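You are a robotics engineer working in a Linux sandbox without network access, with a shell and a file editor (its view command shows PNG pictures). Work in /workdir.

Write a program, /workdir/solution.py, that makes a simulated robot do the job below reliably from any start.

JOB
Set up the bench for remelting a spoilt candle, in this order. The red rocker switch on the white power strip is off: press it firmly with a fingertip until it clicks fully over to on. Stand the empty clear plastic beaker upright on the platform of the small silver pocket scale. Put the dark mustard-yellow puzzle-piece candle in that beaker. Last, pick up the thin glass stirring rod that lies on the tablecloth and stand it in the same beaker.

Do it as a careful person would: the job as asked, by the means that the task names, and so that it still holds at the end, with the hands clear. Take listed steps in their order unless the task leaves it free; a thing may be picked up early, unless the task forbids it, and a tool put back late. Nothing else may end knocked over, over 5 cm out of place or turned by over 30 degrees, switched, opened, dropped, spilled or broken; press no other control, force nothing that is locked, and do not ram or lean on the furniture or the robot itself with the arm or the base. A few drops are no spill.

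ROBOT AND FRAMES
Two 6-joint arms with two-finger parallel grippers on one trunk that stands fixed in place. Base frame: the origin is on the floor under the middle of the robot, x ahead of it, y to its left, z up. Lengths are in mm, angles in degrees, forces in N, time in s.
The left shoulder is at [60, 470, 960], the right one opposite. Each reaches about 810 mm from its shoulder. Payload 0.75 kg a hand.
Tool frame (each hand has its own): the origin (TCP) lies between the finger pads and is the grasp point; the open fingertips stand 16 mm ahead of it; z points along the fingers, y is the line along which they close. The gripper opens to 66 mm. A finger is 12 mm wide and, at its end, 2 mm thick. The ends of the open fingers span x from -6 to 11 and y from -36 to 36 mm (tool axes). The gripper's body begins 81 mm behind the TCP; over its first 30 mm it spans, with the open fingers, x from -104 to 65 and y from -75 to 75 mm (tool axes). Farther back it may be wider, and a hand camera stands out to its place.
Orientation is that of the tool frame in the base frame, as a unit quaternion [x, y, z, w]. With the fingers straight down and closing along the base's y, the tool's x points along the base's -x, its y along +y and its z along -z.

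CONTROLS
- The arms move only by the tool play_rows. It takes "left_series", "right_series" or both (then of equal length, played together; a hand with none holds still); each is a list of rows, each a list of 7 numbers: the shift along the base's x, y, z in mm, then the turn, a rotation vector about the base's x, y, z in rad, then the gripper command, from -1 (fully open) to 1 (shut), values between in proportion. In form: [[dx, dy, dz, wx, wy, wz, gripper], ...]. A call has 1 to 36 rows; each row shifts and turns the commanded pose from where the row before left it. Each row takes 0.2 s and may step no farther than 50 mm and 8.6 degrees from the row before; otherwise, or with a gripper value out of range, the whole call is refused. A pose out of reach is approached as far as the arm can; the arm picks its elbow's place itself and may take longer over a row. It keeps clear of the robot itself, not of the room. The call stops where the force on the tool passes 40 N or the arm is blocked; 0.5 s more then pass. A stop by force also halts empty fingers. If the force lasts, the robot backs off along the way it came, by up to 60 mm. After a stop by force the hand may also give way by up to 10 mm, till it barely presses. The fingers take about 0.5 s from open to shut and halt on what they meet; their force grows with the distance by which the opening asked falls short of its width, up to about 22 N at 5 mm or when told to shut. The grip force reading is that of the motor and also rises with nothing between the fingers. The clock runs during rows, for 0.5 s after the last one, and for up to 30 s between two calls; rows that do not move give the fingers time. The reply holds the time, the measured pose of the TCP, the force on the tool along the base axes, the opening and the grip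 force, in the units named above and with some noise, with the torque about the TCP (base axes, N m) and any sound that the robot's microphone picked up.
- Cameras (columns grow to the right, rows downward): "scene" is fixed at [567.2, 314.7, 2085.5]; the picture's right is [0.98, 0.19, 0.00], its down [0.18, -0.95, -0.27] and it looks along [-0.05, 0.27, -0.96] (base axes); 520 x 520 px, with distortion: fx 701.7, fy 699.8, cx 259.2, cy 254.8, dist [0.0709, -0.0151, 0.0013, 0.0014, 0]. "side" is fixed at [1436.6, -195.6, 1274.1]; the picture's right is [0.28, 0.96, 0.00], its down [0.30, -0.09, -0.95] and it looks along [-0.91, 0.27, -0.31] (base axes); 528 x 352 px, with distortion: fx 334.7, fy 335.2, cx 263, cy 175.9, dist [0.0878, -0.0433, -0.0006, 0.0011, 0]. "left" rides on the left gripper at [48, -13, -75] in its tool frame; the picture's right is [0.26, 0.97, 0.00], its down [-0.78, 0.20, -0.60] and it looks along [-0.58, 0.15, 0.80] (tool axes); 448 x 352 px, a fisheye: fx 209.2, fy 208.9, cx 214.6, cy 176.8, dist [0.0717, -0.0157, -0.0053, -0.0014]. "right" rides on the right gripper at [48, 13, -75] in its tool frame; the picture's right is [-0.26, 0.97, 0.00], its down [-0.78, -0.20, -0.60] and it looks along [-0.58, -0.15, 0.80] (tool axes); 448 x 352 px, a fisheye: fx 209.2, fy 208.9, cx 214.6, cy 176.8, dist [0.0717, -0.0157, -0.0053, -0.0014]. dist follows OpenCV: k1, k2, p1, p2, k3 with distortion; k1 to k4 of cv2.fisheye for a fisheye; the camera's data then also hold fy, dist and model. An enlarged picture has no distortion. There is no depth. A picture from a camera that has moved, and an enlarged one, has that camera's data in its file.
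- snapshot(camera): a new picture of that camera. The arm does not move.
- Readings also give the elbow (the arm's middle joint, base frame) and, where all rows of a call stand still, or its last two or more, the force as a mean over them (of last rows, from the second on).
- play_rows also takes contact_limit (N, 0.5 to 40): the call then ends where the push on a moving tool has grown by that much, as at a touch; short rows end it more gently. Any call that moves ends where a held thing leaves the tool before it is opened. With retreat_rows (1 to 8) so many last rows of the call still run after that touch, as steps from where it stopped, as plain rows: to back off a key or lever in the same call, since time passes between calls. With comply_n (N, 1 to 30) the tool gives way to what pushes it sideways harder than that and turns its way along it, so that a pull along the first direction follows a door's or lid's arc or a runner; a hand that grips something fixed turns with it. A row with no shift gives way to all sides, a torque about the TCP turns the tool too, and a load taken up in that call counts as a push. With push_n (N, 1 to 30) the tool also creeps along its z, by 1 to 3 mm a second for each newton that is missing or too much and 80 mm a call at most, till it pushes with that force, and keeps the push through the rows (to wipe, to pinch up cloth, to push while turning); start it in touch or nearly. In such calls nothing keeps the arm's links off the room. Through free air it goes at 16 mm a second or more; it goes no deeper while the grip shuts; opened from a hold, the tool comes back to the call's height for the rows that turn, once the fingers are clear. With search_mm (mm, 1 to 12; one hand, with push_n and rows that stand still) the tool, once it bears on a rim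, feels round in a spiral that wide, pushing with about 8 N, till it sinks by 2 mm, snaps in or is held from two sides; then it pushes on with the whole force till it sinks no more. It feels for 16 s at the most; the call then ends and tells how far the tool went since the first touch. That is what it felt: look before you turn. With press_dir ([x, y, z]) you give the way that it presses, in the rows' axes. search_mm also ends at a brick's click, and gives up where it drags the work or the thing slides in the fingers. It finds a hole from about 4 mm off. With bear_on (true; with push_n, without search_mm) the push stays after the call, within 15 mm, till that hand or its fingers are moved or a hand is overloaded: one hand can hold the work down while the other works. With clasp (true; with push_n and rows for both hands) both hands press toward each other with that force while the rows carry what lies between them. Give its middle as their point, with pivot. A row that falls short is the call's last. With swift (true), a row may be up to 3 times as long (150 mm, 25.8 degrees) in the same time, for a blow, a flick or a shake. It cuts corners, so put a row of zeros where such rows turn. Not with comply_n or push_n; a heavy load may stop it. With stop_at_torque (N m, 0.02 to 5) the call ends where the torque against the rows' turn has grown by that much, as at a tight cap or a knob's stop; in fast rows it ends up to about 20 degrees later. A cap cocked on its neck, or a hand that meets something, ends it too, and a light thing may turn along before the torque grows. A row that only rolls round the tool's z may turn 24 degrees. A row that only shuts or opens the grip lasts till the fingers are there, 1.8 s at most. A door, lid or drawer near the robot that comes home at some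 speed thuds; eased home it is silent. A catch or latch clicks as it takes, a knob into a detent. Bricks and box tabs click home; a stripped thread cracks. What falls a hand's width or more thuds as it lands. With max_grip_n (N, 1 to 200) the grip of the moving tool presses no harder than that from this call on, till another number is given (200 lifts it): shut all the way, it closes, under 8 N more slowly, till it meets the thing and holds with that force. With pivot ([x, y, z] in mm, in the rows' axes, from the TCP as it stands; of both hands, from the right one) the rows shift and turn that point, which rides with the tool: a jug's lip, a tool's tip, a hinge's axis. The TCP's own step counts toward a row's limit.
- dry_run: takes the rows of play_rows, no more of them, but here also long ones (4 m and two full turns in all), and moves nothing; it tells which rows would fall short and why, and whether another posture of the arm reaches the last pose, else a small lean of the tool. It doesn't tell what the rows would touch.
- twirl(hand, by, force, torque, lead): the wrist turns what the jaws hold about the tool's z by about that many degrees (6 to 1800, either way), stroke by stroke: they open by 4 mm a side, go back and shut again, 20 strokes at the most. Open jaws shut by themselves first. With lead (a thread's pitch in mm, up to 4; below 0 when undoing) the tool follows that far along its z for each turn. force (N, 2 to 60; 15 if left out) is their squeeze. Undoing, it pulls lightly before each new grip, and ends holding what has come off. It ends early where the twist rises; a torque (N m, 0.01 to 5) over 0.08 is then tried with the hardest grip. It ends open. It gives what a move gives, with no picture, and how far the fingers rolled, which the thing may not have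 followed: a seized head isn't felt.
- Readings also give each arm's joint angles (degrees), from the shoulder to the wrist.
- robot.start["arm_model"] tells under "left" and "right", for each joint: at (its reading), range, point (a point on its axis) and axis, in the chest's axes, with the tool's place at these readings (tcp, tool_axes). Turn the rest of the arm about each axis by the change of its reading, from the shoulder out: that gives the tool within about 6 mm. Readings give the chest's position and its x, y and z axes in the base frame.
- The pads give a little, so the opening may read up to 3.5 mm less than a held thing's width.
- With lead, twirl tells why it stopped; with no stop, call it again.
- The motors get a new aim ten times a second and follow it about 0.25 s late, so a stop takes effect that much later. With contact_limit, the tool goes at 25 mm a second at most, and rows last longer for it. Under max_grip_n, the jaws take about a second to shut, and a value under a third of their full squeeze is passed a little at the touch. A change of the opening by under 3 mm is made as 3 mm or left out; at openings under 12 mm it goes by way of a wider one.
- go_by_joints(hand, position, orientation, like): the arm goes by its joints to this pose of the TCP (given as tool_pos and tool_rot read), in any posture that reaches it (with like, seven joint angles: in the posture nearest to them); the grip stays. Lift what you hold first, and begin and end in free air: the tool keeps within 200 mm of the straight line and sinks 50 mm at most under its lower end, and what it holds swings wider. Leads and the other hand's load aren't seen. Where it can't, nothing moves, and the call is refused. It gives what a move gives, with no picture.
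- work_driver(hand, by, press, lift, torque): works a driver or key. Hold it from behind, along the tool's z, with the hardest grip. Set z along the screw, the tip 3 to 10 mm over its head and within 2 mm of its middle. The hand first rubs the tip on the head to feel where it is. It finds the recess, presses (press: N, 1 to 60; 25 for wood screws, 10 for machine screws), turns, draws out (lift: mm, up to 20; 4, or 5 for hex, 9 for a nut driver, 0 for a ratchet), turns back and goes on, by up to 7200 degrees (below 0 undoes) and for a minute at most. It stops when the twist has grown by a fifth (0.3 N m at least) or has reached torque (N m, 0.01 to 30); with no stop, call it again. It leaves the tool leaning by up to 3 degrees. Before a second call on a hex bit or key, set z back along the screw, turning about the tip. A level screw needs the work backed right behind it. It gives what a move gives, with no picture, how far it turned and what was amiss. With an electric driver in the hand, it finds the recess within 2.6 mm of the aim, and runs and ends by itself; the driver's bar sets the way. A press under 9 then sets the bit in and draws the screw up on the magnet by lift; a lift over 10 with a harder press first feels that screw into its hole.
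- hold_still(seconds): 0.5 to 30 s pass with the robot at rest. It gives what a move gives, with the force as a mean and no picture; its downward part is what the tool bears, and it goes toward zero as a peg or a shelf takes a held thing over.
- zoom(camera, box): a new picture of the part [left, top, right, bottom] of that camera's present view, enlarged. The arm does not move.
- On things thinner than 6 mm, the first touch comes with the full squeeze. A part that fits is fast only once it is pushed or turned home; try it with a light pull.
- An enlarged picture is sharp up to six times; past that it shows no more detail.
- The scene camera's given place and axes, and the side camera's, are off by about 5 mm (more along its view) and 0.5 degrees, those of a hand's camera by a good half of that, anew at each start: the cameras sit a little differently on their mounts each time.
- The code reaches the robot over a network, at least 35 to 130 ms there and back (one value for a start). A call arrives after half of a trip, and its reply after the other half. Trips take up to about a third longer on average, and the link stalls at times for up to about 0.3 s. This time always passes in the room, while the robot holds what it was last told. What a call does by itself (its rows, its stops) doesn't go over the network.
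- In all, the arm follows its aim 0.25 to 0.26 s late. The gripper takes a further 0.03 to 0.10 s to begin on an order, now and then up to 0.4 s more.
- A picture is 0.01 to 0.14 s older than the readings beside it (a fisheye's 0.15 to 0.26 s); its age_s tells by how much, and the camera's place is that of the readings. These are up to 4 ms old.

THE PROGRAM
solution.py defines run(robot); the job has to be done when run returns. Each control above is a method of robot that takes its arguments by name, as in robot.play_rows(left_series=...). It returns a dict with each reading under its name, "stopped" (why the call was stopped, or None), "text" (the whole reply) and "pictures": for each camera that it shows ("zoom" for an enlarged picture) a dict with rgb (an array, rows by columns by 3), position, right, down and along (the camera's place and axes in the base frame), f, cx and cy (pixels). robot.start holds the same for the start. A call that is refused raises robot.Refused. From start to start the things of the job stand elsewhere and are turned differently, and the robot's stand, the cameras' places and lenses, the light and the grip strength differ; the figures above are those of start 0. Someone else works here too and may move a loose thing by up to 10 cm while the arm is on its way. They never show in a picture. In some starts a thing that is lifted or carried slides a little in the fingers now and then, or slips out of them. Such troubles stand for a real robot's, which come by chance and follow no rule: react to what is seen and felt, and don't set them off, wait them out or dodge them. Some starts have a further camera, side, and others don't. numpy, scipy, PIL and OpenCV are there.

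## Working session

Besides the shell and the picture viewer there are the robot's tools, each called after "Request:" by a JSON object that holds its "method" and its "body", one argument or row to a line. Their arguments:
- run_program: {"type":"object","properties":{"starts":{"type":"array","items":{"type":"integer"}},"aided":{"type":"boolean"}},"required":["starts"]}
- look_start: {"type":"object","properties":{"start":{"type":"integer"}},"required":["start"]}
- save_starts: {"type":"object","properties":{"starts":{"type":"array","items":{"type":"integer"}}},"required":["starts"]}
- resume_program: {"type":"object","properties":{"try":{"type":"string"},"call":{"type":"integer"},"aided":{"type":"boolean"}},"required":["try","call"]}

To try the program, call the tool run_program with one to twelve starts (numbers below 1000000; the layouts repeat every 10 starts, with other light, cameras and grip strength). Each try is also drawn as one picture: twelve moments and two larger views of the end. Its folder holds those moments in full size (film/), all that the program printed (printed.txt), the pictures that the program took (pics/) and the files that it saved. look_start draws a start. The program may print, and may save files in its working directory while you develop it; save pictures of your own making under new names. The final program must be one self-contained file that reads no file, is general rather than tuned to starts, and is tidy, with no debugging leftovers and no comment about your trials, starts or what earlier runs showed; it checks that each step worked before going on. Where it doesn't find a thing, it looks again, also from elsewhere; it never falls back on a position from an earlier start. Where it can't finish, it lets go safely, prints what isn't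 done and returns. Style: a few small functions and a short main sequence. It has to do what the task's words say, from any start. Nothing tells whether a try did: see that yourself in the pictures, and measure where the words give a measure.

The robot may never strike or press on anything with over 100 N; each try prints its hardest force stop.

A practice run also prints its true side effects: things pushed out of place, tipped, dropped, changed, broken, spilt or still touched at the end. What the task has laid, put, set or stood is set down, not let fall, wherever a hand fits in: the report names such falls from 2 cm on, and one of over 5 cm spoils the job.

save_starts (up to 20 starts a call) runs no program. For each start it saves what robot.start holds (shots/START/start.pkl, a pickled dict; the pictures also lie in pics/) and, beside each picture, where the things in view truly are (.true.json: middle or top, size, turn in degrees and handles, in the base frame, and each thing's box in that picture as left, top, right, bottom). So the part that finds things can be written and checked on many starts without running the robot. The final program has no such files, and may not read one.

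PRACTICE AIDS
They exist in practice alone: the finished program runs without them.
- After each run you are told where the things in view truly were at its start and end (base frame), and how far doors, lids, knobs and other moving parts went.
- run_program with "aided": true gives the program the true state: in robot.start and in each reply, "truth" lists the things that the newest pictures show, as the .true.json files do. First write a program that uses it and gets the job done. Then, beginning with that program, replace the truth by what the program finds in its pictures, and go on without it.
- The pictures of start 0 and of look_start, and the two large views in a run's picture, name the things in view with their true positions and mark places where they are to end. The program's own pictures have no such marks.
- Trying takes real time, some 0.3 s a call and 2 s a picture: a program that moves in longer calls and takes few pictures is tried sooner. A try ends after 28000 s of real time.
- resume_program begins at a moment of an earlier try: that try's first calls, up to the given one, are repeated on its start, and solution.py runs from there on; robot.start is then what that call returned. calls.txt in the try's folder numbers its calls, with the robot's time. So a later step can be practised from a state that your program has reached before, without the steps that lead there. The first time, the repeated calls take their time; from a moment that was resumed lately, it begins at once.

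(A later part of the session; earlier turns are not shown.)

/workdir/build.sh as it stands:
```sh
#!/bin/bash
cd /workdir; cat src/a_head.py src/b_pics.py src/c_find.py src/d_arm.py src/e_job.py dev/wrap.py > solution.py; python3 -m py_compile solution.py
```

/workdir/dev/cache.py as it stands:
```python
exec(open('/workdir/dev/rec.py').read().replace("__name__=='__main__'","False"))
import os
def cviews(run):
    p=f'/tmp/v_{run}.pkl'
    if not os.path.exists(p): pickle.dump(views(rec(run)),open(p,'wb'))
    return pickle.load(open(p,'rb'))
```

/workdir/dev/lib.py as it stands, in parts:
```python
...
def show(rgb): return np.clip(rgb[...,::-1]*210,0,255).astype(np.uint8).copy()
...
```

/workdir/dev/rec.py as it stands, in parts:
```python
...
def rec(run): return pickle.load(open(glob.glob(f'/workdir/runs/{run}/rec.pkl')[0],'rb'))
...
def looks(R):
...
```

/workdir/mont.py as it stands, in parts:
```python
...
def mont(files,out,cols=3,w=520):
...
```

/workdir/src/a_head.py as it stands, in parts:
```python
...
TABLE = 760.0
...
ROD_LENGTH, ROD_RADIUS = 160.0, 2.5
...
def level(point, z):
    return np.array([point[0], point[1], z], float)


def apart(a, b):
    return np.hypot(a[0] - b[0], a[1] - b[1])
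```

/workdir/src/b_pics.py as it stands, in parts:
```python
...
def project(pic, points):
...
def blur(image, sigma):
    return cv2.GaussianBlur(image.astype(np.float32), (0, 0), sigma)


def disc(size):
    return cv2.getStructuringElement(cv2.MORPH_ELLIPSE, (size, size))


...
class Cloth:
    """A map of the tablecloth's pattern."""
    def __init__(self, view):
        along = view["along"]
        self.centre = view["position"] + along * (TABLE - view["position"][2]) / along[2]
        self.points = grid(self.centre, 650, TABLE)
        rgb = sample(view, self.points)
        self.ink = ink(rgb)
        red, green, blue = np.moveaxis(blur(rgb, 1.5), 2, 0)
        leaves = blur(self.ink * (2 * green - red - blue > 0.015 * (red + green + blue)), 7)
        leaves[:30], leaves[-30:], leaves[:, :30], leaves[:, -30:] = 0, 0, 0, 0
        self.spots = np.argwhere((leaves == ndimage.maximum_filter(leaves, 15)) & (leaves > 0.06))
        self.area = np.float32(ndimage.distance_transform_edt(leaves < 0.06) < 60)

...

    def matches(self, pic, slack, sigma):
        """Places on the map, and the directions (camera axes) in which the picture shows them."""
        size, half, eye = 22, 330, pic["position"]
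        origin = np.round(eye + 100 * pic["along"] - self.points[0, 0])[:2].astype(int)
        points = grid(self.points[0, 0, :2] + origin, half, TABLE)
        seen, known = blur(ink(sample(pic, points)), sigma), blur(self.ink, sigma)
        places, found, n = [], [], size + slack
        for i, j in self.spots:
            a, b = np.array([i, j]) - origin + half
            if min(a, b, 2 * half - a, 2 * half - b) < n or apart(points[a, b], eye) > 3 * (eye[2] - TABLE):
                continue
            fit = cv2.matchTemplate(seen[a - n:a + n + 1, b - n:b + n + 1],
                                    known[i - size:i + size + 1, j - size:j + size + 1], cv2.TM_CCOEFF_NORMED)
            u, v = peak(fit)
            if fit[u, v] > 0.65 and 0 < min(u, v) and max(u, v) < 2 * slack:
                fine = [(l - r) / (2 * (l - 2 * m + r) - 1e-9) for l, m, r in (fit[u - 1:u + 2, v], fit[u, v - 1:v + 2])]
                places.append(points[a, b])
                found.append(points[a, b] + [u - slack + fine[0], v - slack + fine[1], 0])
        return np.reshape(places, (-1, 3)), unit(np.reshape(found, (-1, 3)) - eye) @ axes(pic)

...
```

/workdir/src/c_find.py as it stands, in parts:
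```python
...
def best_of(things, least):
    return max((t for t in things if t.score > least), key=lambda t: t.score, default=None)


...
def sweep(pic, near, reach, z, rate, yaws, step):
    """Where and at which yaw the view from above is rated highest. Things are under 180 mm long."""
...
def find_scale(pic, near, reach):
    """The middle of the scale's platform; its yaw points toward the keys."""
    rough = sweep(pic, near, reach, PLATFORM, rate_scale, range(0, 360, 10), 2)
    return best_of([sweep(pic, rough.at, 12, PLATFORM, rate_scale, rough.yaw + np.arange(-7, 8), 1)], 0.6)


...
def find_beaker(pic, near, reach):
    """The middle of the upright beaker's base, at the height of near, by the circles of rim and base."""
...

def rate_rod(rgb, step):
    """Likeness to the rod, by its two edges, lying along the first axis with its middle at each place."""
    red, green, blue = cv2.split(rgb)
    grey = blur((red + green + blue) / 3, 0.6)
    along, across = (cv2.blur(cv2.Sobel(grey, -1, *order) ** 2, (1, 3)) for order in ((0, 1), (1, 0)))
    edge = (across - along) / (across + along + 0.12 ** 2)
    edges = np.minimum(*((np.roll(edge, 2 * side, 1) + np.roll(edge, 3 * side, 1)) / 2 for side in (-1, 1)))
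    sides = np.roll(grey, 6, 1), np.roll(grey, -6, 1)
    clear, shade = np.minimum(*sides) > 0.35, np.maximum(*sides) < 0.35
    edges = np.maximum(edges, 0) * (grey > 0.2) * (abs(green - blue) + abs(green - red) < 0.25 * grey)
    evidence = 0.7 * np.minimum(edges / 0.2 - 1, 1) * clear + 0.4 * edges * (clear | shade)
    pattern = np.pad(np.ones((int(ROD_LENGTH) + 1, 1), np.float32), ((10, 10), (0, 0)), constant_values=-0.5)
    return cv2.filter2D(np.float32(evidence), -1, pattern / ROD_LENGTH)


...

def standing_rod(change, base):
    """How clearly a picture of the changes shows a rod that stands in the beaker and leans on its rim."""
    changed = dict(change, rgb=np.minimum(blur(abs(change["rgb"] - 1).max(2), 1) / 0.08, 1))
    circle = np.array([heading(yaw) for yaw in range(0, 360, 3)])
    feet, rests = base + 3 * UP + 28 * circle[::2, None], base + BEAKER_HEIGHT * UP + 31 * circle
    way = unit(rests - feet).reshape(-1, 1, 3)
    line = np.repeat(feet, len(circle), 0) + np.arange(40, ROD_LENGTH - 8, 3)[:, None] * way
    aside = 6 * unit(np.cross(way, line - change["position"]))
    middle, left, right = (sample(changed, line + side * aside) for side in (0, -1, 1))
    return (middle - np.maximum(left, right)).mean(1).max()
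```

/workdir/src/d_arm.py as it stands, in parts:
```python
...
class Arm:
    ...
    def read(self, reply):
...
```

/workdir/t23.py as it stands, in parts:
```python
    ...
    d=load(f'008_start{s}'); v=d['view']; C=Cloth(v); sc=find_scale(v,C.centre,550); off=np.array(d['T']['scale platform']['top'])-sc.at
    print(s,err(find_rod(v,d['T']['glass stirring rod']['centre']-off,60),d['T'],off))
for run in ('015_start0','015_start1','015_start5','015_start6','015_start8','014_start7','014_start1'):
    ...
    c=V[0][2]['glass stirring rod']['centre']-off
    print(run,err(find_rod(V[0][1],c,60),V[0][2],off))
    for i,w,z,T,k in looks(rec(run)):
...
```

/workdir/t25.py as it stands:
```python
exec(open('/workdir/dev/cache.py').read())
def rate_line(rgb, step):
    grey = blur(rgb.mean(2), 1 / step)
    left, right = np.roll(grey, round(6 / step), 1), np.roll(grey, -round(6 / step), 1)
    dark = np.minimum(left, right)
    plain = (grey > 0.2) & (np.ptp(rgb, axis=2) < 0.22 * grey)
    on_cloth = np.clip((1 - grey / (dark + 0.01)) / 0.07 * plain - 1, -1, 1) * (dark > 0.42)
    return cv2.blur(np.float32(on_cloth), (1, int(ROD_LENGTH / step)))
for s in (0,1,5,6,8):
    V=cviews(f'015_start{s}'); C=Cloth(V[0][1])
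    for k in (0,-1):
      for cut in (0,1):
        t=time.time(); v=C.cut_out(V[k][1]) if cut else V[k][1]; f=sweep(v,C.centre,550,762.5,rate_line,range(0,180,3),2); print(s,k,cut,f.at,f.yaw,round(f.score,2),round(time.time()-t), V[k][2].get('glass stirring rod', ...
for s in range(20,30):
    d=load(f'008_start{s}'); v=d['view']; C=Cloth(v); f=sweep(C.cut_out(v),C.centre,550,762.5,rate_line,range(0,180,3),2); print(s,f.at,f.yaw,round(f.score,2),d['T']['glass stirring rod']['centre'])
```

View /workdir/pics/a.png

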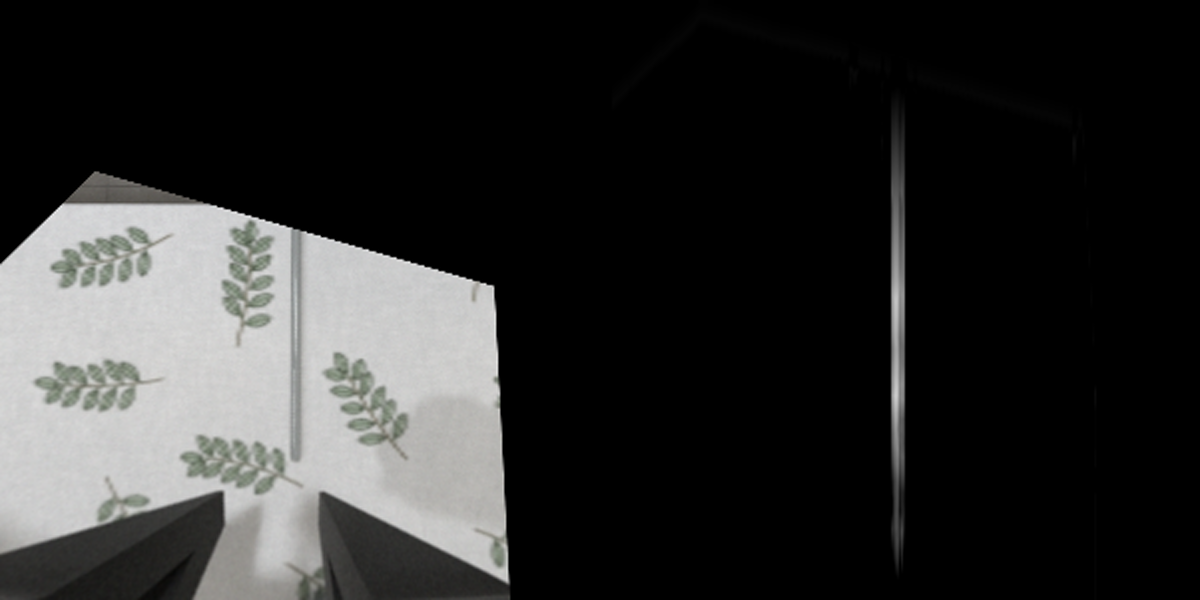

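```bash
cd /workdir && python3 - <<'EOF'
import re
s=open('src/c_find.py').read()
a=s.index('def rate_rod'); b=s.index('def standing_rod')
s=s[:a]+'''def rate_line(rgb, step):
    """Likeness to a thin grey line on the cloth, along the first axis, with its middle at each place."""
    grey = blur(rgb.mean(2), 1 / step)
    cloth = np.minimum(np.roll(grey, 6 // step, 1), np.roll(grey, -6 // step, 1))
    plain = (grey > 0.2) & (np.ptp(rgb, axis=2) < 0.22 * grey)
    darker = np.clip((1 - grey / (cloth + 0.01)) / 0.07 * plain - 1, -1, 1)
    return cv2.blur(np.float32(darker * (cloth > 0.42)), (1, int(ROD_LENGTH / step)))


def rate_rod(rgb, _):
    """Likeness to the rod by its two edges and its ends, which also holds in shade and glare."""
    red, green, blue = cv2.split(rgb)
    grey = blur((red + green + blue) / 3, 0.6)
    along, across = (cv2.blur(cv2.Sobel(grey, -1, *order), (1, 3)) for order in ((0, 1), (1, 0)))
    sides = np.roll(grey, 6, 1), np.roll(grey, -6, 1)
    clear, dark = np.minimum(*sides) > 0.35, np.maximum(*sides) < 0.35
    edge = across * abs(across) / (across ** 2 + 3 * along ** 2 + 0.12 ** 2)
    left, right = (side * (np.roll(edge, -2 * side, 1) + np.roll(edge, -3 * side, 1)) / 2 for side in (-1, 1))
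    edges = np.maximum(np.where(dark, -np.maximum(left, right), np.minimum(left, right)), 0)
    edges *= (grey > 0.2) * (abs(green - blue) + abs(green - red) < 0.25 * grey)
    evidence = 0.7 * np.minimum(edges / 0.2 - 1, 1) * clear + 0.4 * edges * (clear | dark)
    pattern = np.pad(np.ones((int(ROD_LENGTH) + 1, 1), np.float32), ((10, 10), (0, 0)), constant_values=-0.5)
    return cv2.filter2D(np.float32(evidence), -1, pattern / ROD_LENGTH)


def find_rod(pic, near, reach):
    """The middle of the lying rod."""
    z, yaws = TABLE + ROD_RADIUS, range(0, 180, 3)
    rough = sweep(pic, near, reach, z, *((rate_line, yaws, 2) if reach > 100 else (rate_rod, yaws, 1)))
    fine = sweep(pic, rough.at, 45 if reach > 100 else 5, z, rate_rod, rough.yaw + np.arange(-3, 3.1, 0.5), 1)
    return best_of([fine._replace(score=min(rough.score, fine.score))], 0.0)


'''+s[b:]
open('src/c_find.py','w').write(s)
s=open('src/b_pics.py').read()
a=s.index('        self.area ='); b=s.index('    def matches')
s=s[:a]+'''        self.area = self.points[ndimage.distance_transform_edt(leaves < 0.06) < 60]

    def cut_out(self, pic):
        """The picture, black wherever it is far from the pattern."""
        mask = np.zeros(pic["rgb"].shape[:2], np.uint8)
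        x, y = np.clip(project(pic, self.area), 0, np.array(mask.shape[::-1]) - 1).astype(int).T
        mask[y, x] = 1
        return dict(pic, rgb=pic["rgb"] * cv2.dilate(mask, disc(5))[..., None])

'''+s[b:]
open('src/b_pics.py','w').write(s)
EOF
sed -i "s/print(s,err(find_rod(v,d\['T'\]\['glass stirring rod'\]\['centre'\]-off,60),d\['T'\],off))/print(s,err(find_rod(C.cut_out(v),C.centre,550),d['T'],off))/" t23.py; sed -i "s/print(run,err(find_rod(V\[0\]\[1\],c,60),V\[0\]\[2\],off))/print(run,err(find_rod(C.cut_out(V[0][1]),C.centre,550),V[0][2],off),'| last',find_rod(C.cut_out(V[-1][1]),C.centre,550))/" t23.py; python3 t23.py
```

```text
20 0.71 al  29.5 lat   1.4 yaw  0.0
21 0.82 al  -1.0 lat  -1.0 yaw  0.5
22 0.77 al  -0.0 lat   2.0 yaw  0.5
23 0.82 al  -1.0 lat   2.0 yaw -0.5
24 0.79 al  -0.0 lat   1.0 yaw  0.0
25 0.70 al  -1.0 lat   4.0 yaw -0.5
26 0.80 al   0.0 lat   0.0 yaw  0.0
27 0.60 al   0.0 lat   3.0 yaw  0.0
28 0.81 al   0.1 lat  -3.0 yaw  1.0
29 0.82 al  -1.0 lat  -1.0 yaw  0.0
015_start0 0.72 al  28.6 lat  -2.0 yaw  0.0 | last Thing(at=array([524.5, 484.1, 762.5]), yaw=np.float64(45.0), score=np.float64(0.721356987953186))
015_start1 0.79 al   1.0 lat  -2.0 yaw  0.5 | last Thing(at=array([779.4, 265.1, 762.5]), yaw=np.float64(180.0), score=np.float64(0.09595227986574173))
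     167 79 zoom 0.69 al   1.0 lat  -1.9 yaw  1.0 | wide 0
     175 23 zoom 0.66 al  -0.0 lat  -1.0 yaw  0.5 | wide 0
015_start5 0.73 al  -1.0 lat  -1.0 yaw  0.0 | last Thing(at=array([ 753.2, -358.4,  762.5]), yaw=np.float64(82.0), score=np.float64(0.5180503726005554))
     178 75 zoom 0.80 al   2.0 lat  -1.0 yaw  0.0 | wide 0
     184 21 zoom 0.57 al   2.0 lat  -1.0 yaw  1.0 | wide 0
015_start6 0.77 al  -1.0 lat  -1.0 yaw  0.5 | last Thing(at=array([645.1, 375.5, 762.5]), yaw=np.float64(180.0), score=np.float64(0.2800840437412262))
     161 80 zoom 0.70 al   0.0 lat  -1.0 yaw  0.0 | wide 0
     168 20 zoom 0.54 al -10.0 lat  -0.2 yaw  1.0 | wide 0
015_start8 0.81 al   0.1 lat  -3.0 yaw  1.0 | last Thing(at=array([747. , 284.4, 762.5]), yaw=np.float64(176.5), score=np.float64(0.22910155355930328))
     160 83 zoom 0.70 al  -1.0 lat  -2.0 yaw  0.0 | wide 0
     167 20 zoom 0.75 al  -1.0 lat  -2.0 yaw  1.0 | wide 0
014_start7 0.62 al  -4.0 lat   4.0 yaw -0.5 | last Thing(at=array([621. ,  12.2, 762.5]), yaw=np.float64(164.0), score=np.float64(0.5497041344642639))
     137 78 zoom 0.60 al -54.0 lat   1.0 yaw -1.0 | wide 0
     143 15 zoom 0.44 al -61.0 lat   0.1 yaw -1.0 | wide 0
014_start1 0.79 al   1.0 lat  -2.0 yaw  0.5 | last Thing(at=array([772.4, 265.1, 762.5]), yaw=np.float64(180.0), score=np.float64(0.08678651601076126))
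     141 78 zoom 0.71 al   1.0 lat  -2.0 yaw  1.0 | wide 0
     148 22 zoom 0.67 al  -6.0 lat  -1.1 yaw  1.0 | wide 0
```

```bash
cd /workdir && python3 - <<'EOF'
s=open('src/c_find.py').read()
a=s.index('def rate_rod'); b=s.index('def standing_rod')
s=s[:a]+'''def find_line(pic, near, reach):
    """Roughly where the rod lies."""
    return best_of([sweep(pic, near, reach, TABLE + ROD_RADIUS, rate_line, range(0, 180, 3), 2)], 0.6)


def rate_rod(rgb, _):
    """Likeness to the rod by its two edges and its ends, which also holds in shade and glare."""
    red, green, blue = cv2.split(rgb)
    grey = blur((red + green + blue) / 3, 0.6)
    along, across = (cv2.blur(cv2.Sobel(grey, -1, *order) ** 2, (1, 3)) for order in ((0, 1), (1, 0)))
    edge = (across - along) / (across + along + 0.12 ** 2)
    edges = np.minimum(*((np.roll(edge, 2 * side, 1) + np.roll(edge, 3 * side, 1)) / 2 for side in (-1, 1)))
    sides = np.roll(grey, 6, 1), np.roll(grey, -6, 1)
    clear, shade = np.minimum(*sides) > 0.35, np.maximum(*sides) < 0.35
    edges = np.maximum(edges, 0) * (grey > 0.2) * (abs(green - blue) + abs(green - red) < 0.25 * grey)
    evidence = 0.7 * np.minimum(edges / 0.2 - 1, 1) * clear + 0.4 * edges * (clear | shade)
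    pattern = np.pad(np.ones((int(ROD_LENGTH) + 1, 1), np.float32), ((10, 10), (0, 0)), constant_values=-0.5)
    return cv2.filter2D(np.float32(evidence), -1, pattern / ROD_LENGTH)


def find_rod(pic, near, reach):
    """The middle of the lying rod."""
    z = TABLE + ROD_RADIUS
    rough = sweep(pic, near, reach, z, rate_rod, range(0, 180, 3), 1)
    return best_of([sweep(pic, rough.at, 15, z, rate_rod, rough.yaw + np.arange(-2, 2.1, 0.5), 1)], 0.5)


'''+s[b:]
open('src/c_find.py','w').write(s)
EOF
grep -h "sight\|plan" runs/015_start*/log.txt | cut -c1-170 | head -90
```

```text
sight find_switch Thing(at=array([473.4, 837.8, 793. ]), yaw=45.0, score=0.6800413987783503) was [472.9 837.3 793. ] sure True
sight find_switch Thing(at=array([472.9, 837.4, 793. ]), yaw=228.8140754699707, score=0.6895105123906354) was [473.4 837.8 793. ] sure True
sight find_switch None was [472.9 837.4 793. ] sure True
plan 26.52 left 40 -1 -17.52 37.8
sight find_beaker Thing(at=array([748. , 500.7, 760. ]), yaw=0, score=0.4288414) was [747.  499.7 760. ] sure True
sight find_beaker Thing(at=array([748. , 499.7, 760. ]), yaw=0, score=0.5575224) was [748.  500.7 760. ] sure True
sight find_beaker Thing(at=array([747. , 500.7, 760. ]), yaw=0, score=0.4364407) was [748.  500.7 760. ] sure True
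sight find_scale Thing(at=array([636. , 655.8, 777. ]), yaw=226, score=0.7029579281806946) was [636.9 655.3 777. ] sure True
sight find_beaker Thing(at=array([648. , 660.8, 796.2]), yaw=0, score=0.3767486) was [636.  655.8 777. ] sure True
sight find_beaker Thing(at=array([641. , 661.8, 777. ]), yaw=0, score=0.5342573) was [636.  655.8 777. ] sure True
plan 26.5 left 180 20 0 4 18.27 (27, 6)
sight find_candle Thing(at=array([630.7, 412.8, 760. ]), yaw=102, score=0.88694024) was [629.1 414.4 760. ] sure True
sight find_candle Thing(at=array([630.7, 413.9, 760. ]), yaw=102, score=0.8474244) was [630.7 412.8 760. ] sure True
sight find_beaker Thing(at=array([642. , 661.8, 777. ]), yaw=0, score=0.42014608) was [641.  661.8 777. ] sure True
sight find_beaker Thing(at=array([642. , 660.8, 777. ]), yaw=0, score=0.45915288) was [642.  661.8 777. ] sure True
plan -9.98 left 0.0 -1 10 45 12 (8.103921945628862, array([646. , 640.8, 780. ]))
sight find_rod None was [525.2 251.4 762.5] sure False
sight find_rod Thing(at=array([586.5, 246.3, 762.5]), yaw=133.5, score=0.5126535296440125) was [525.2 251.4 762.5] sure False
sight find_beaker None was [642.  660.8 777. ] sure False
sight find_beaker Thing(at=array([639. , 660.8, 777. ]), yaw=0, score=0.42108527) was [642.  660.8 777. ] sure True
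sight find_switch Thing(at=array([524.2, 266.7, 793. ]), yaw=360.0, score=0.6795659732579586) was [523.7 265.7 793. ] sure True
sight find_switch Thing(at=array([523.1, 266.8, 793. ]), yaw=4.763641834259033, score=0.6785326072211694) was [524.2 266.7 793. ] sure True
sight find_switch Thing(at=array([523.6, 265.8, 793. ]), yaw=360.0, score=0.38393768368077114) was [523.1 266.8 793. ] sure True
plan 17.76 left 35 -1 -88.62 -54.56
sight find_beaker Thing(at=array([ 408.7, -100.8,  760. ]), yaw=0, score=0.54548055) was [ 408.7 -101.8  760. ] sure True
sight find_beaker Thing(at=array([ 407.7, -101.8,  760. ]), yaw=0, score=0.5189701) was [ 408.7 -100.8  760. ] sure True
sight find_beaker Thing(at=array([ 407.7, -102.8,  760. ]), yaw=0, score=0.49520507) was [ 408.7 -100.8  760. ] sure True
sight find_scale None was [513.7  23.2 777. ] sure True
sight find_beaker None was [513.7  23.2 777. ] sure True
sight find_beaker Thing(at=array([512.7,  11.2, 777. ]), yaw=0, score=0.46378273) was [513.7  23.2 777. ] sure True
plan 49.99 left 180 30 5 8 -45.38 (19, 6)
sight find_candle Thing(at=array([ 321.9, -109.7,  760. ]), yaw=62, score=0.8560445) was [ 320.5 -109.7  760. ] sure True
sight find_candle Thing(at=array([ 321.5, -110.3,  760. ]), yaw=62, score=0.81948286) was [ 321.9 -109.7  760. ] sure True
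sight find_beaker None was [512.7  11.2 777. ] sure True
sight find_beaker Thing(at=array([512.7,  11.2, 777. ]), yaw=0, score=0.410349) was [512.7  11.2 777. ] sure True
plan -5.07 right 0.0 -1 10 90 12 (6.269558703168865, array([494.7,  -0.8, 780. ]))
sight find_rod Thing(at=array([285.7, -18.7, 762.5]), yaw=2.0, score=0.7314790487289429) was [284.7 -17.8 762.5] sure True
sight find_rod Thing(at=array([247.7, -17.6, 762.5]), yaw=-0.5, score=0.5591904520988464) was [285.7 -18.7 762.5] sure False
sight find_beaker None was [512.7  11.2 777. ] sure False
sight find_beaker None was [512.7  11.2 777. ] sure True
sight find_switch Thing(at=array([567.2, 401.1, 793. ]), yaw=360.0, score=0.6778243142703794) was [566.2 402.1 793. ] sure True
sight find_switch Thing(at=array([566.7, 401.6, 793. ]), yaw=180.0, score=0.5793866061611131) was [567.2 401.1 793. ] sure True
sight find_switch Thing(at=array([567.2, 401.1, 793. ]), yaw=360.0, score=0.38615717692547535) was [566.7 401.6 793. ] sure True
plan 46.32 left 45 1 -30.71 -52.46
sight find_beaker Thing(at=array([508.7, -79.4, 760. ]), yaw=0, score=0.4906733) was [508.7 -78.4 760. ] sure True
sight find_beaker None was [508.7 -79.4 760. ] sure True
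plan 11.52 left 30 -1 -70.0 -42.46
sight find_beaker Thing(at=array([476.7, -28.4, 760. ]), yaw=0, score=0.47407988) was [475.7 -25.4 760. ] sure True
sight find_beaker Thing(at=array([474.7, -27.4, 760. ]), yaw=0, score=0.576739) was [476.7 -28.4 760. ] sure True
sight find_beaker Thing(at=array([474.7, -26.4, 760. ]), yaw=0, score=0.49794888) was [476.7 -28.4 760. ] sure True
sight find_scale Thing(at=array([553.7, 157.6, 777. ]), yaw=181, score=0.718361496925354) was [552.7 156.6 777. ] sure True
sight find_beaker Thing(at=array([558.7, 151.6, 797.5]), yaw=0, score=0.37657467) was [553.7 157.6 777. ] sure True
sight find_beaker Thing(at=array([558.7, 151.6, 777. ]), yaw=0, score=0.47481245) was [553.7 157.6 777. ] sure True
plan 15.78 left 180 15 0 0 -32.56 (31, 6)
sight find_candle Thing(at=array([332.7,  20.5, 760. ]), yaw=142, score=0.90409714) was [331.6  21.1 760. ] sure True
sight find_candle Thing(at=array([332.4,  21.5, 760. ]), yaw=142, score=0.84879297) was [332.7  20.5 760. ] sure True
sight find_beaker Thing(at=array([558.7, 151.6, 777. ]), yaw=0, score=0.40736967) was [558.7 151.6 777. ] sure True
sight find_beaker Thing(at=array([559.7, 151.6, 777. ]), yaw=0, score=0.4594766) was [558.7 151.6 777. ] sure True
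plan -8.88 left 0.0 -1 15 300 12 (7.908739718025998, array([569.7, 169.6, 780. ]))
sight find_rod Thing(at=array([325.7, 117.6, 762.5]), yaw=0.0, score=0.7639819383621216) was [322.7 117.6 762.5] sure False
sight find_rod Thing(at=array([325.7, 116.6, 762.5]), yaw=0.0, score=0.8638677000999451) was [325.7 117.6 762.5] sure False
sight find_beaker None was [559.7 151.6 777. ] sure False
sight find_beaker Thing(at=array([557.7, 152.6, 777. ]), yaw=0, score=0.47304597) was [559.7 151.6 777. ] sure True
sight find_switch Thing(at=array([574. , 402.2, 793. ]), yaw=3.3664603233337402, score=0.6708045114422357) was [574.1 402.4 793. ] sure True
sight find_switch Thing(at=array([574.1, 401.7, 793. ]), yaw=2.862405300140381, score=0.6444632879959566) was [574.  402.2 793. ] sure True
sight find_switch Thing(at=array([573.6, 401.7, 793. ]), yaw=360.0, score=0.34414614927464465) was [574.1 401.7 793. ] sure True
plan 1.95 left 10 -1 -80.21 -71.73
sight find_beaker Thing(at=array([435.9,  18.7, 760. ]), yaw=0, score=0.588211) was [435.9  18.7 760. ] sure True
sight find_beaker Thing(at=array([435.9,  19.7, 760. ]), yaw=0, score=0.5211203) was [435.9  18.7 760. ] sure True
sight find_beaker Thing(at=array([436.9,  18.7, 760. ]), yaw=0, score=0.46927705) was [435.9  18.7 760. ] sure True
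sight find_scale None was [561.9 159.7 777. ] sure True
sight find_beaker None was [561.9 159.7 777. ] sure True
sight find_beaker Thing(at=array([564.9, 156.7, 777. ]), yaw=0, score=0.47983825) was [561.9 159.7 777. ] sure True
plan 74.33 left 180 20 5 -16 -31.82 (27, 6)
sight find_candle Thing(at=array([419.6, -61.5, 760. ]), yaw=194, score=0.88103896) was [419.9 -62.2 760. ] sure True
sight find_candle Thing(at=array([420., -62., 760.]), yaw=194, score=0.8968071) was [419.6 -61.5 760. ] sure True
sight find_beaker None was [564.9 156.7 777. ] sure True
sight find_beaker Thing(at=array([565.9, 156.7, 777. ]), yaw=0, score=0.46689272) was [564.9 156.7 777. ] sure True
plan -8.92 left 0.0 -1 15 300 12 (7.908739718025998, array([575.9, 174.7, 780. ]))
sight find_rod Thing(at=array([332.9, 119.7, 762.5]), yaw=0.5, score=0.6626374125480652) was [331.9 120.7 762.5] sure True
sight find_rod None was [332.9 119.7 762.5] sure True
sight find_beaker None was [565.9 156.7 777. ] sure False
sight find_beaker Thing(at=array([564.9, 157.7, 777. ]), yaw=0, score=0.42592743) was [565.9 156.7 777. ] sure True
sight find_switch Thing(at=array([520.2, 323.9, 793. ]), yaw=3.814074993133545, score=0.683888325703271) was [519.5 322.4 793. ] sure True
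sight find_switch Thing(at=array([519.5, 323. , 793. ]), yaw=4.398705005645752, score=0.678018738127581) was [520.2 323.9 793. ] sure True
sight find_switch Thing(at=array([520., 323., 793.]), yaw=360.0, score=0.347392737799067) was [519.5 323.  793. ] sure True
plan 19.24 left 35 1 -24.36 -51.3
sight find_beaker Thing(at=array([449.5, -75.1, 760. ]), yaw=0, score=0.52802527) was [451.5 -76.1 760. ] sure True
sight find_beaker Thing(at=array([450.5, -75.1, 760. ]), yaw=0, score=0.420533) was [449.5 -75.1 760. ] sure True
sight find_beaker Thing(at=array([449.5, -75.1, 760. ]), yaw=0, score=0.44016877) was [449.5 -75.1 760. ] sure True
```

```bash
cd /workdir && cat > t27.py <<'EOF'
exec(open('/workdir/dev/cache.py').read())
_b=best_of
def best_of(things, least): return _b(things,-9)
ims=[]
for run in ('015_start0','015_start1','015_start5','015_start6','015_start8','014_start7','014_start1'):
    V=cviews(run); C=Cloth(V[0][1]); sc=find_scale(V[0][1],C.centre,550); off=np.array(V[0][2]['scale platform']['top'])-sc.at
    R=rec(run); est=R['est']
    for i,w,z,T,k in looks(R):
        j=max(e for e in est if e<=i); width=est[j]['width']
        if apart(k['tip'],sc.at)<110 and k['tip'][2]<960:
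            if 2<width<6 and k['rot'][2,2]<-0.6:
                f=find_scale(w,sc.at,25); print(run,i,'scale h',round(k['tip'][2]-777),f.at-sc.at,round(f.score,2)); ims.append(show(w['rgb']))
            if 11<width<14:
                b=T.get('plastic beaker'); at=level(np.array(b['centre'])-off,777) if b else sc.at
                f=find_beaker(w,at,25); print(run,i,'   beaker h',round(k['tip'][2]-777),f.at-at,round(f.score,2)); ims.append(show(w['rgb']))
mont(ims[:24],'pics/a.png',6,320)
EOF
python3 t27.py
```

```text
Traceback (most recent call last):
  File "/workdir/t27.py", line 7, in <module>
    R=rec(run); est=R['est']
                    ~^^^^^^^
KeyError: 'est'
```

View /workdir/pics/a.png

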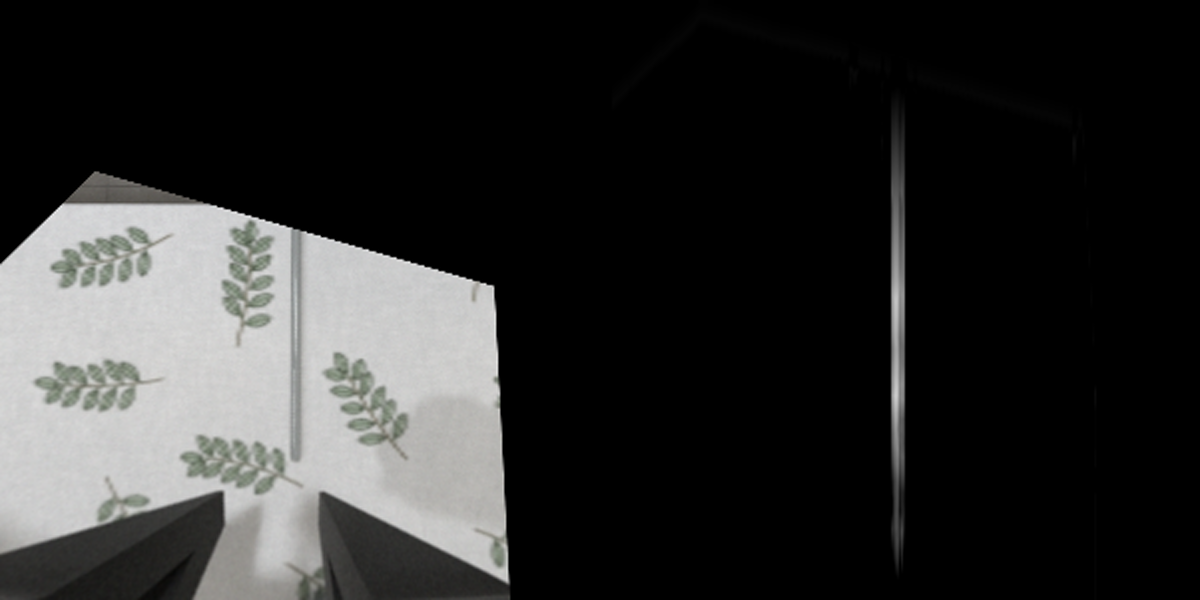

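```bash
cd /workdir && python3 - <<'EOF'
s=open('t27.py').read()
s=s.replace("R=rec(run); est=R['est']","R=rec(run)").replace("j=max(e for e in est if e<=i); width=est[j]['width']","width=[r for n,_,r in R['rec'][:i] if n=='play_rows'][-1][k['side']+'_grip_width']")
open('t27.py','w').write(s)
EOF
python3 t27.py
```

```text
015_start0 82 scale h 94 [ 13.3 -17.9   0. ] 0.43
015_start0 87 scale h 74 [  7.7 -23.5   0. ] 0.44
015_start0 131    beaker h 158 [0. 2. 0.] 0.26
015_start0 136    beaker h 134 [1. 1. 0.] 0.44
015_start0 145    beaker h 63 [0. 0. 0.] 0.2
015_start1 82 scale h 91 [ 15.5 -18.6   0. ] 0.37
015_start1 87 scale h 80 [ -3.9 -16.6   0. ] 0.35
015_start1 127    beaker h 154 [-1. -1.  0.] 0.2
015_start1 132    beaker h 140 [-1.  0.  0.] 0.26
015_start1 137    beaker h 73 [-2.  0.  0.] 0.1
015_start5 100 scale h 94 [  5.  -16.5   0. ] 0.37
015_start5 105 scale h 74 [ 1.4 15.5  0. ] 0.42
015_start5 146    beaker h 156 [ 2. -1.  0.] 0.34
015_start5 151    beaker h 136 [ 2. -1.  0.] 0.43
015_start5 156    beaker h 59 [ 1. -3.  0.] 0.15
015_start6 75 scale h 117 [-20.3  -5.6   0. ] 0.36
015_start6 80 scale h 87 [0. 0. 0.] 0.87
015_start6 85 scale h 71 [ 0. -1.  0.] 0.87
015_start6 128    beaker h 144 [0. 0. 0.] 0.27
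015_start6 133    beaker h 140 [0. 0. 0.] 0.39
015_start6 139    beaker h 65 [-1. -2.  0.] 0.21
015_start8 80 scale h 90 [ 20.2 -19.3   0. ] 0.34
015_start8 85 scale h 76 [-17.    4.1   0. ] 0.32
015_start8 128    beaker h 151 [ 0. -2.  0.] 0.23
015_start8 133    beaker h 141 [ 1. -1.  0.] 0.47
015_start8 138    beaker h 64 [2. 0. 0.] 0.11
014_start7 74 scale h 117 [-1.  0.  0.] 0.69
014_start7 80 scale h 83 [19.8 15.   0. ] 0.4
014_start7 85 scale h 68 [-0.  1.  0.] 0.48
014_start7 112    beaker h 51 [-4.  4.  0.] 0.09
014_start7 115    beaker h 156 [-1. -2.  0.] 0.32
014_start7 120    beaker h 140 [ 1. -1.  0.] 0.52
014_start7 127    beaker h 57 [ 4. -4.  0.] 0.18
014_start1 111    beaker h 155 [11. 22.  0.] 0.22
014_start1 116    beaker h 141 [11. 22.  0.] 0.1
014_start1 122    beaker h 71 [-25.   0.   0.] 0.0
```

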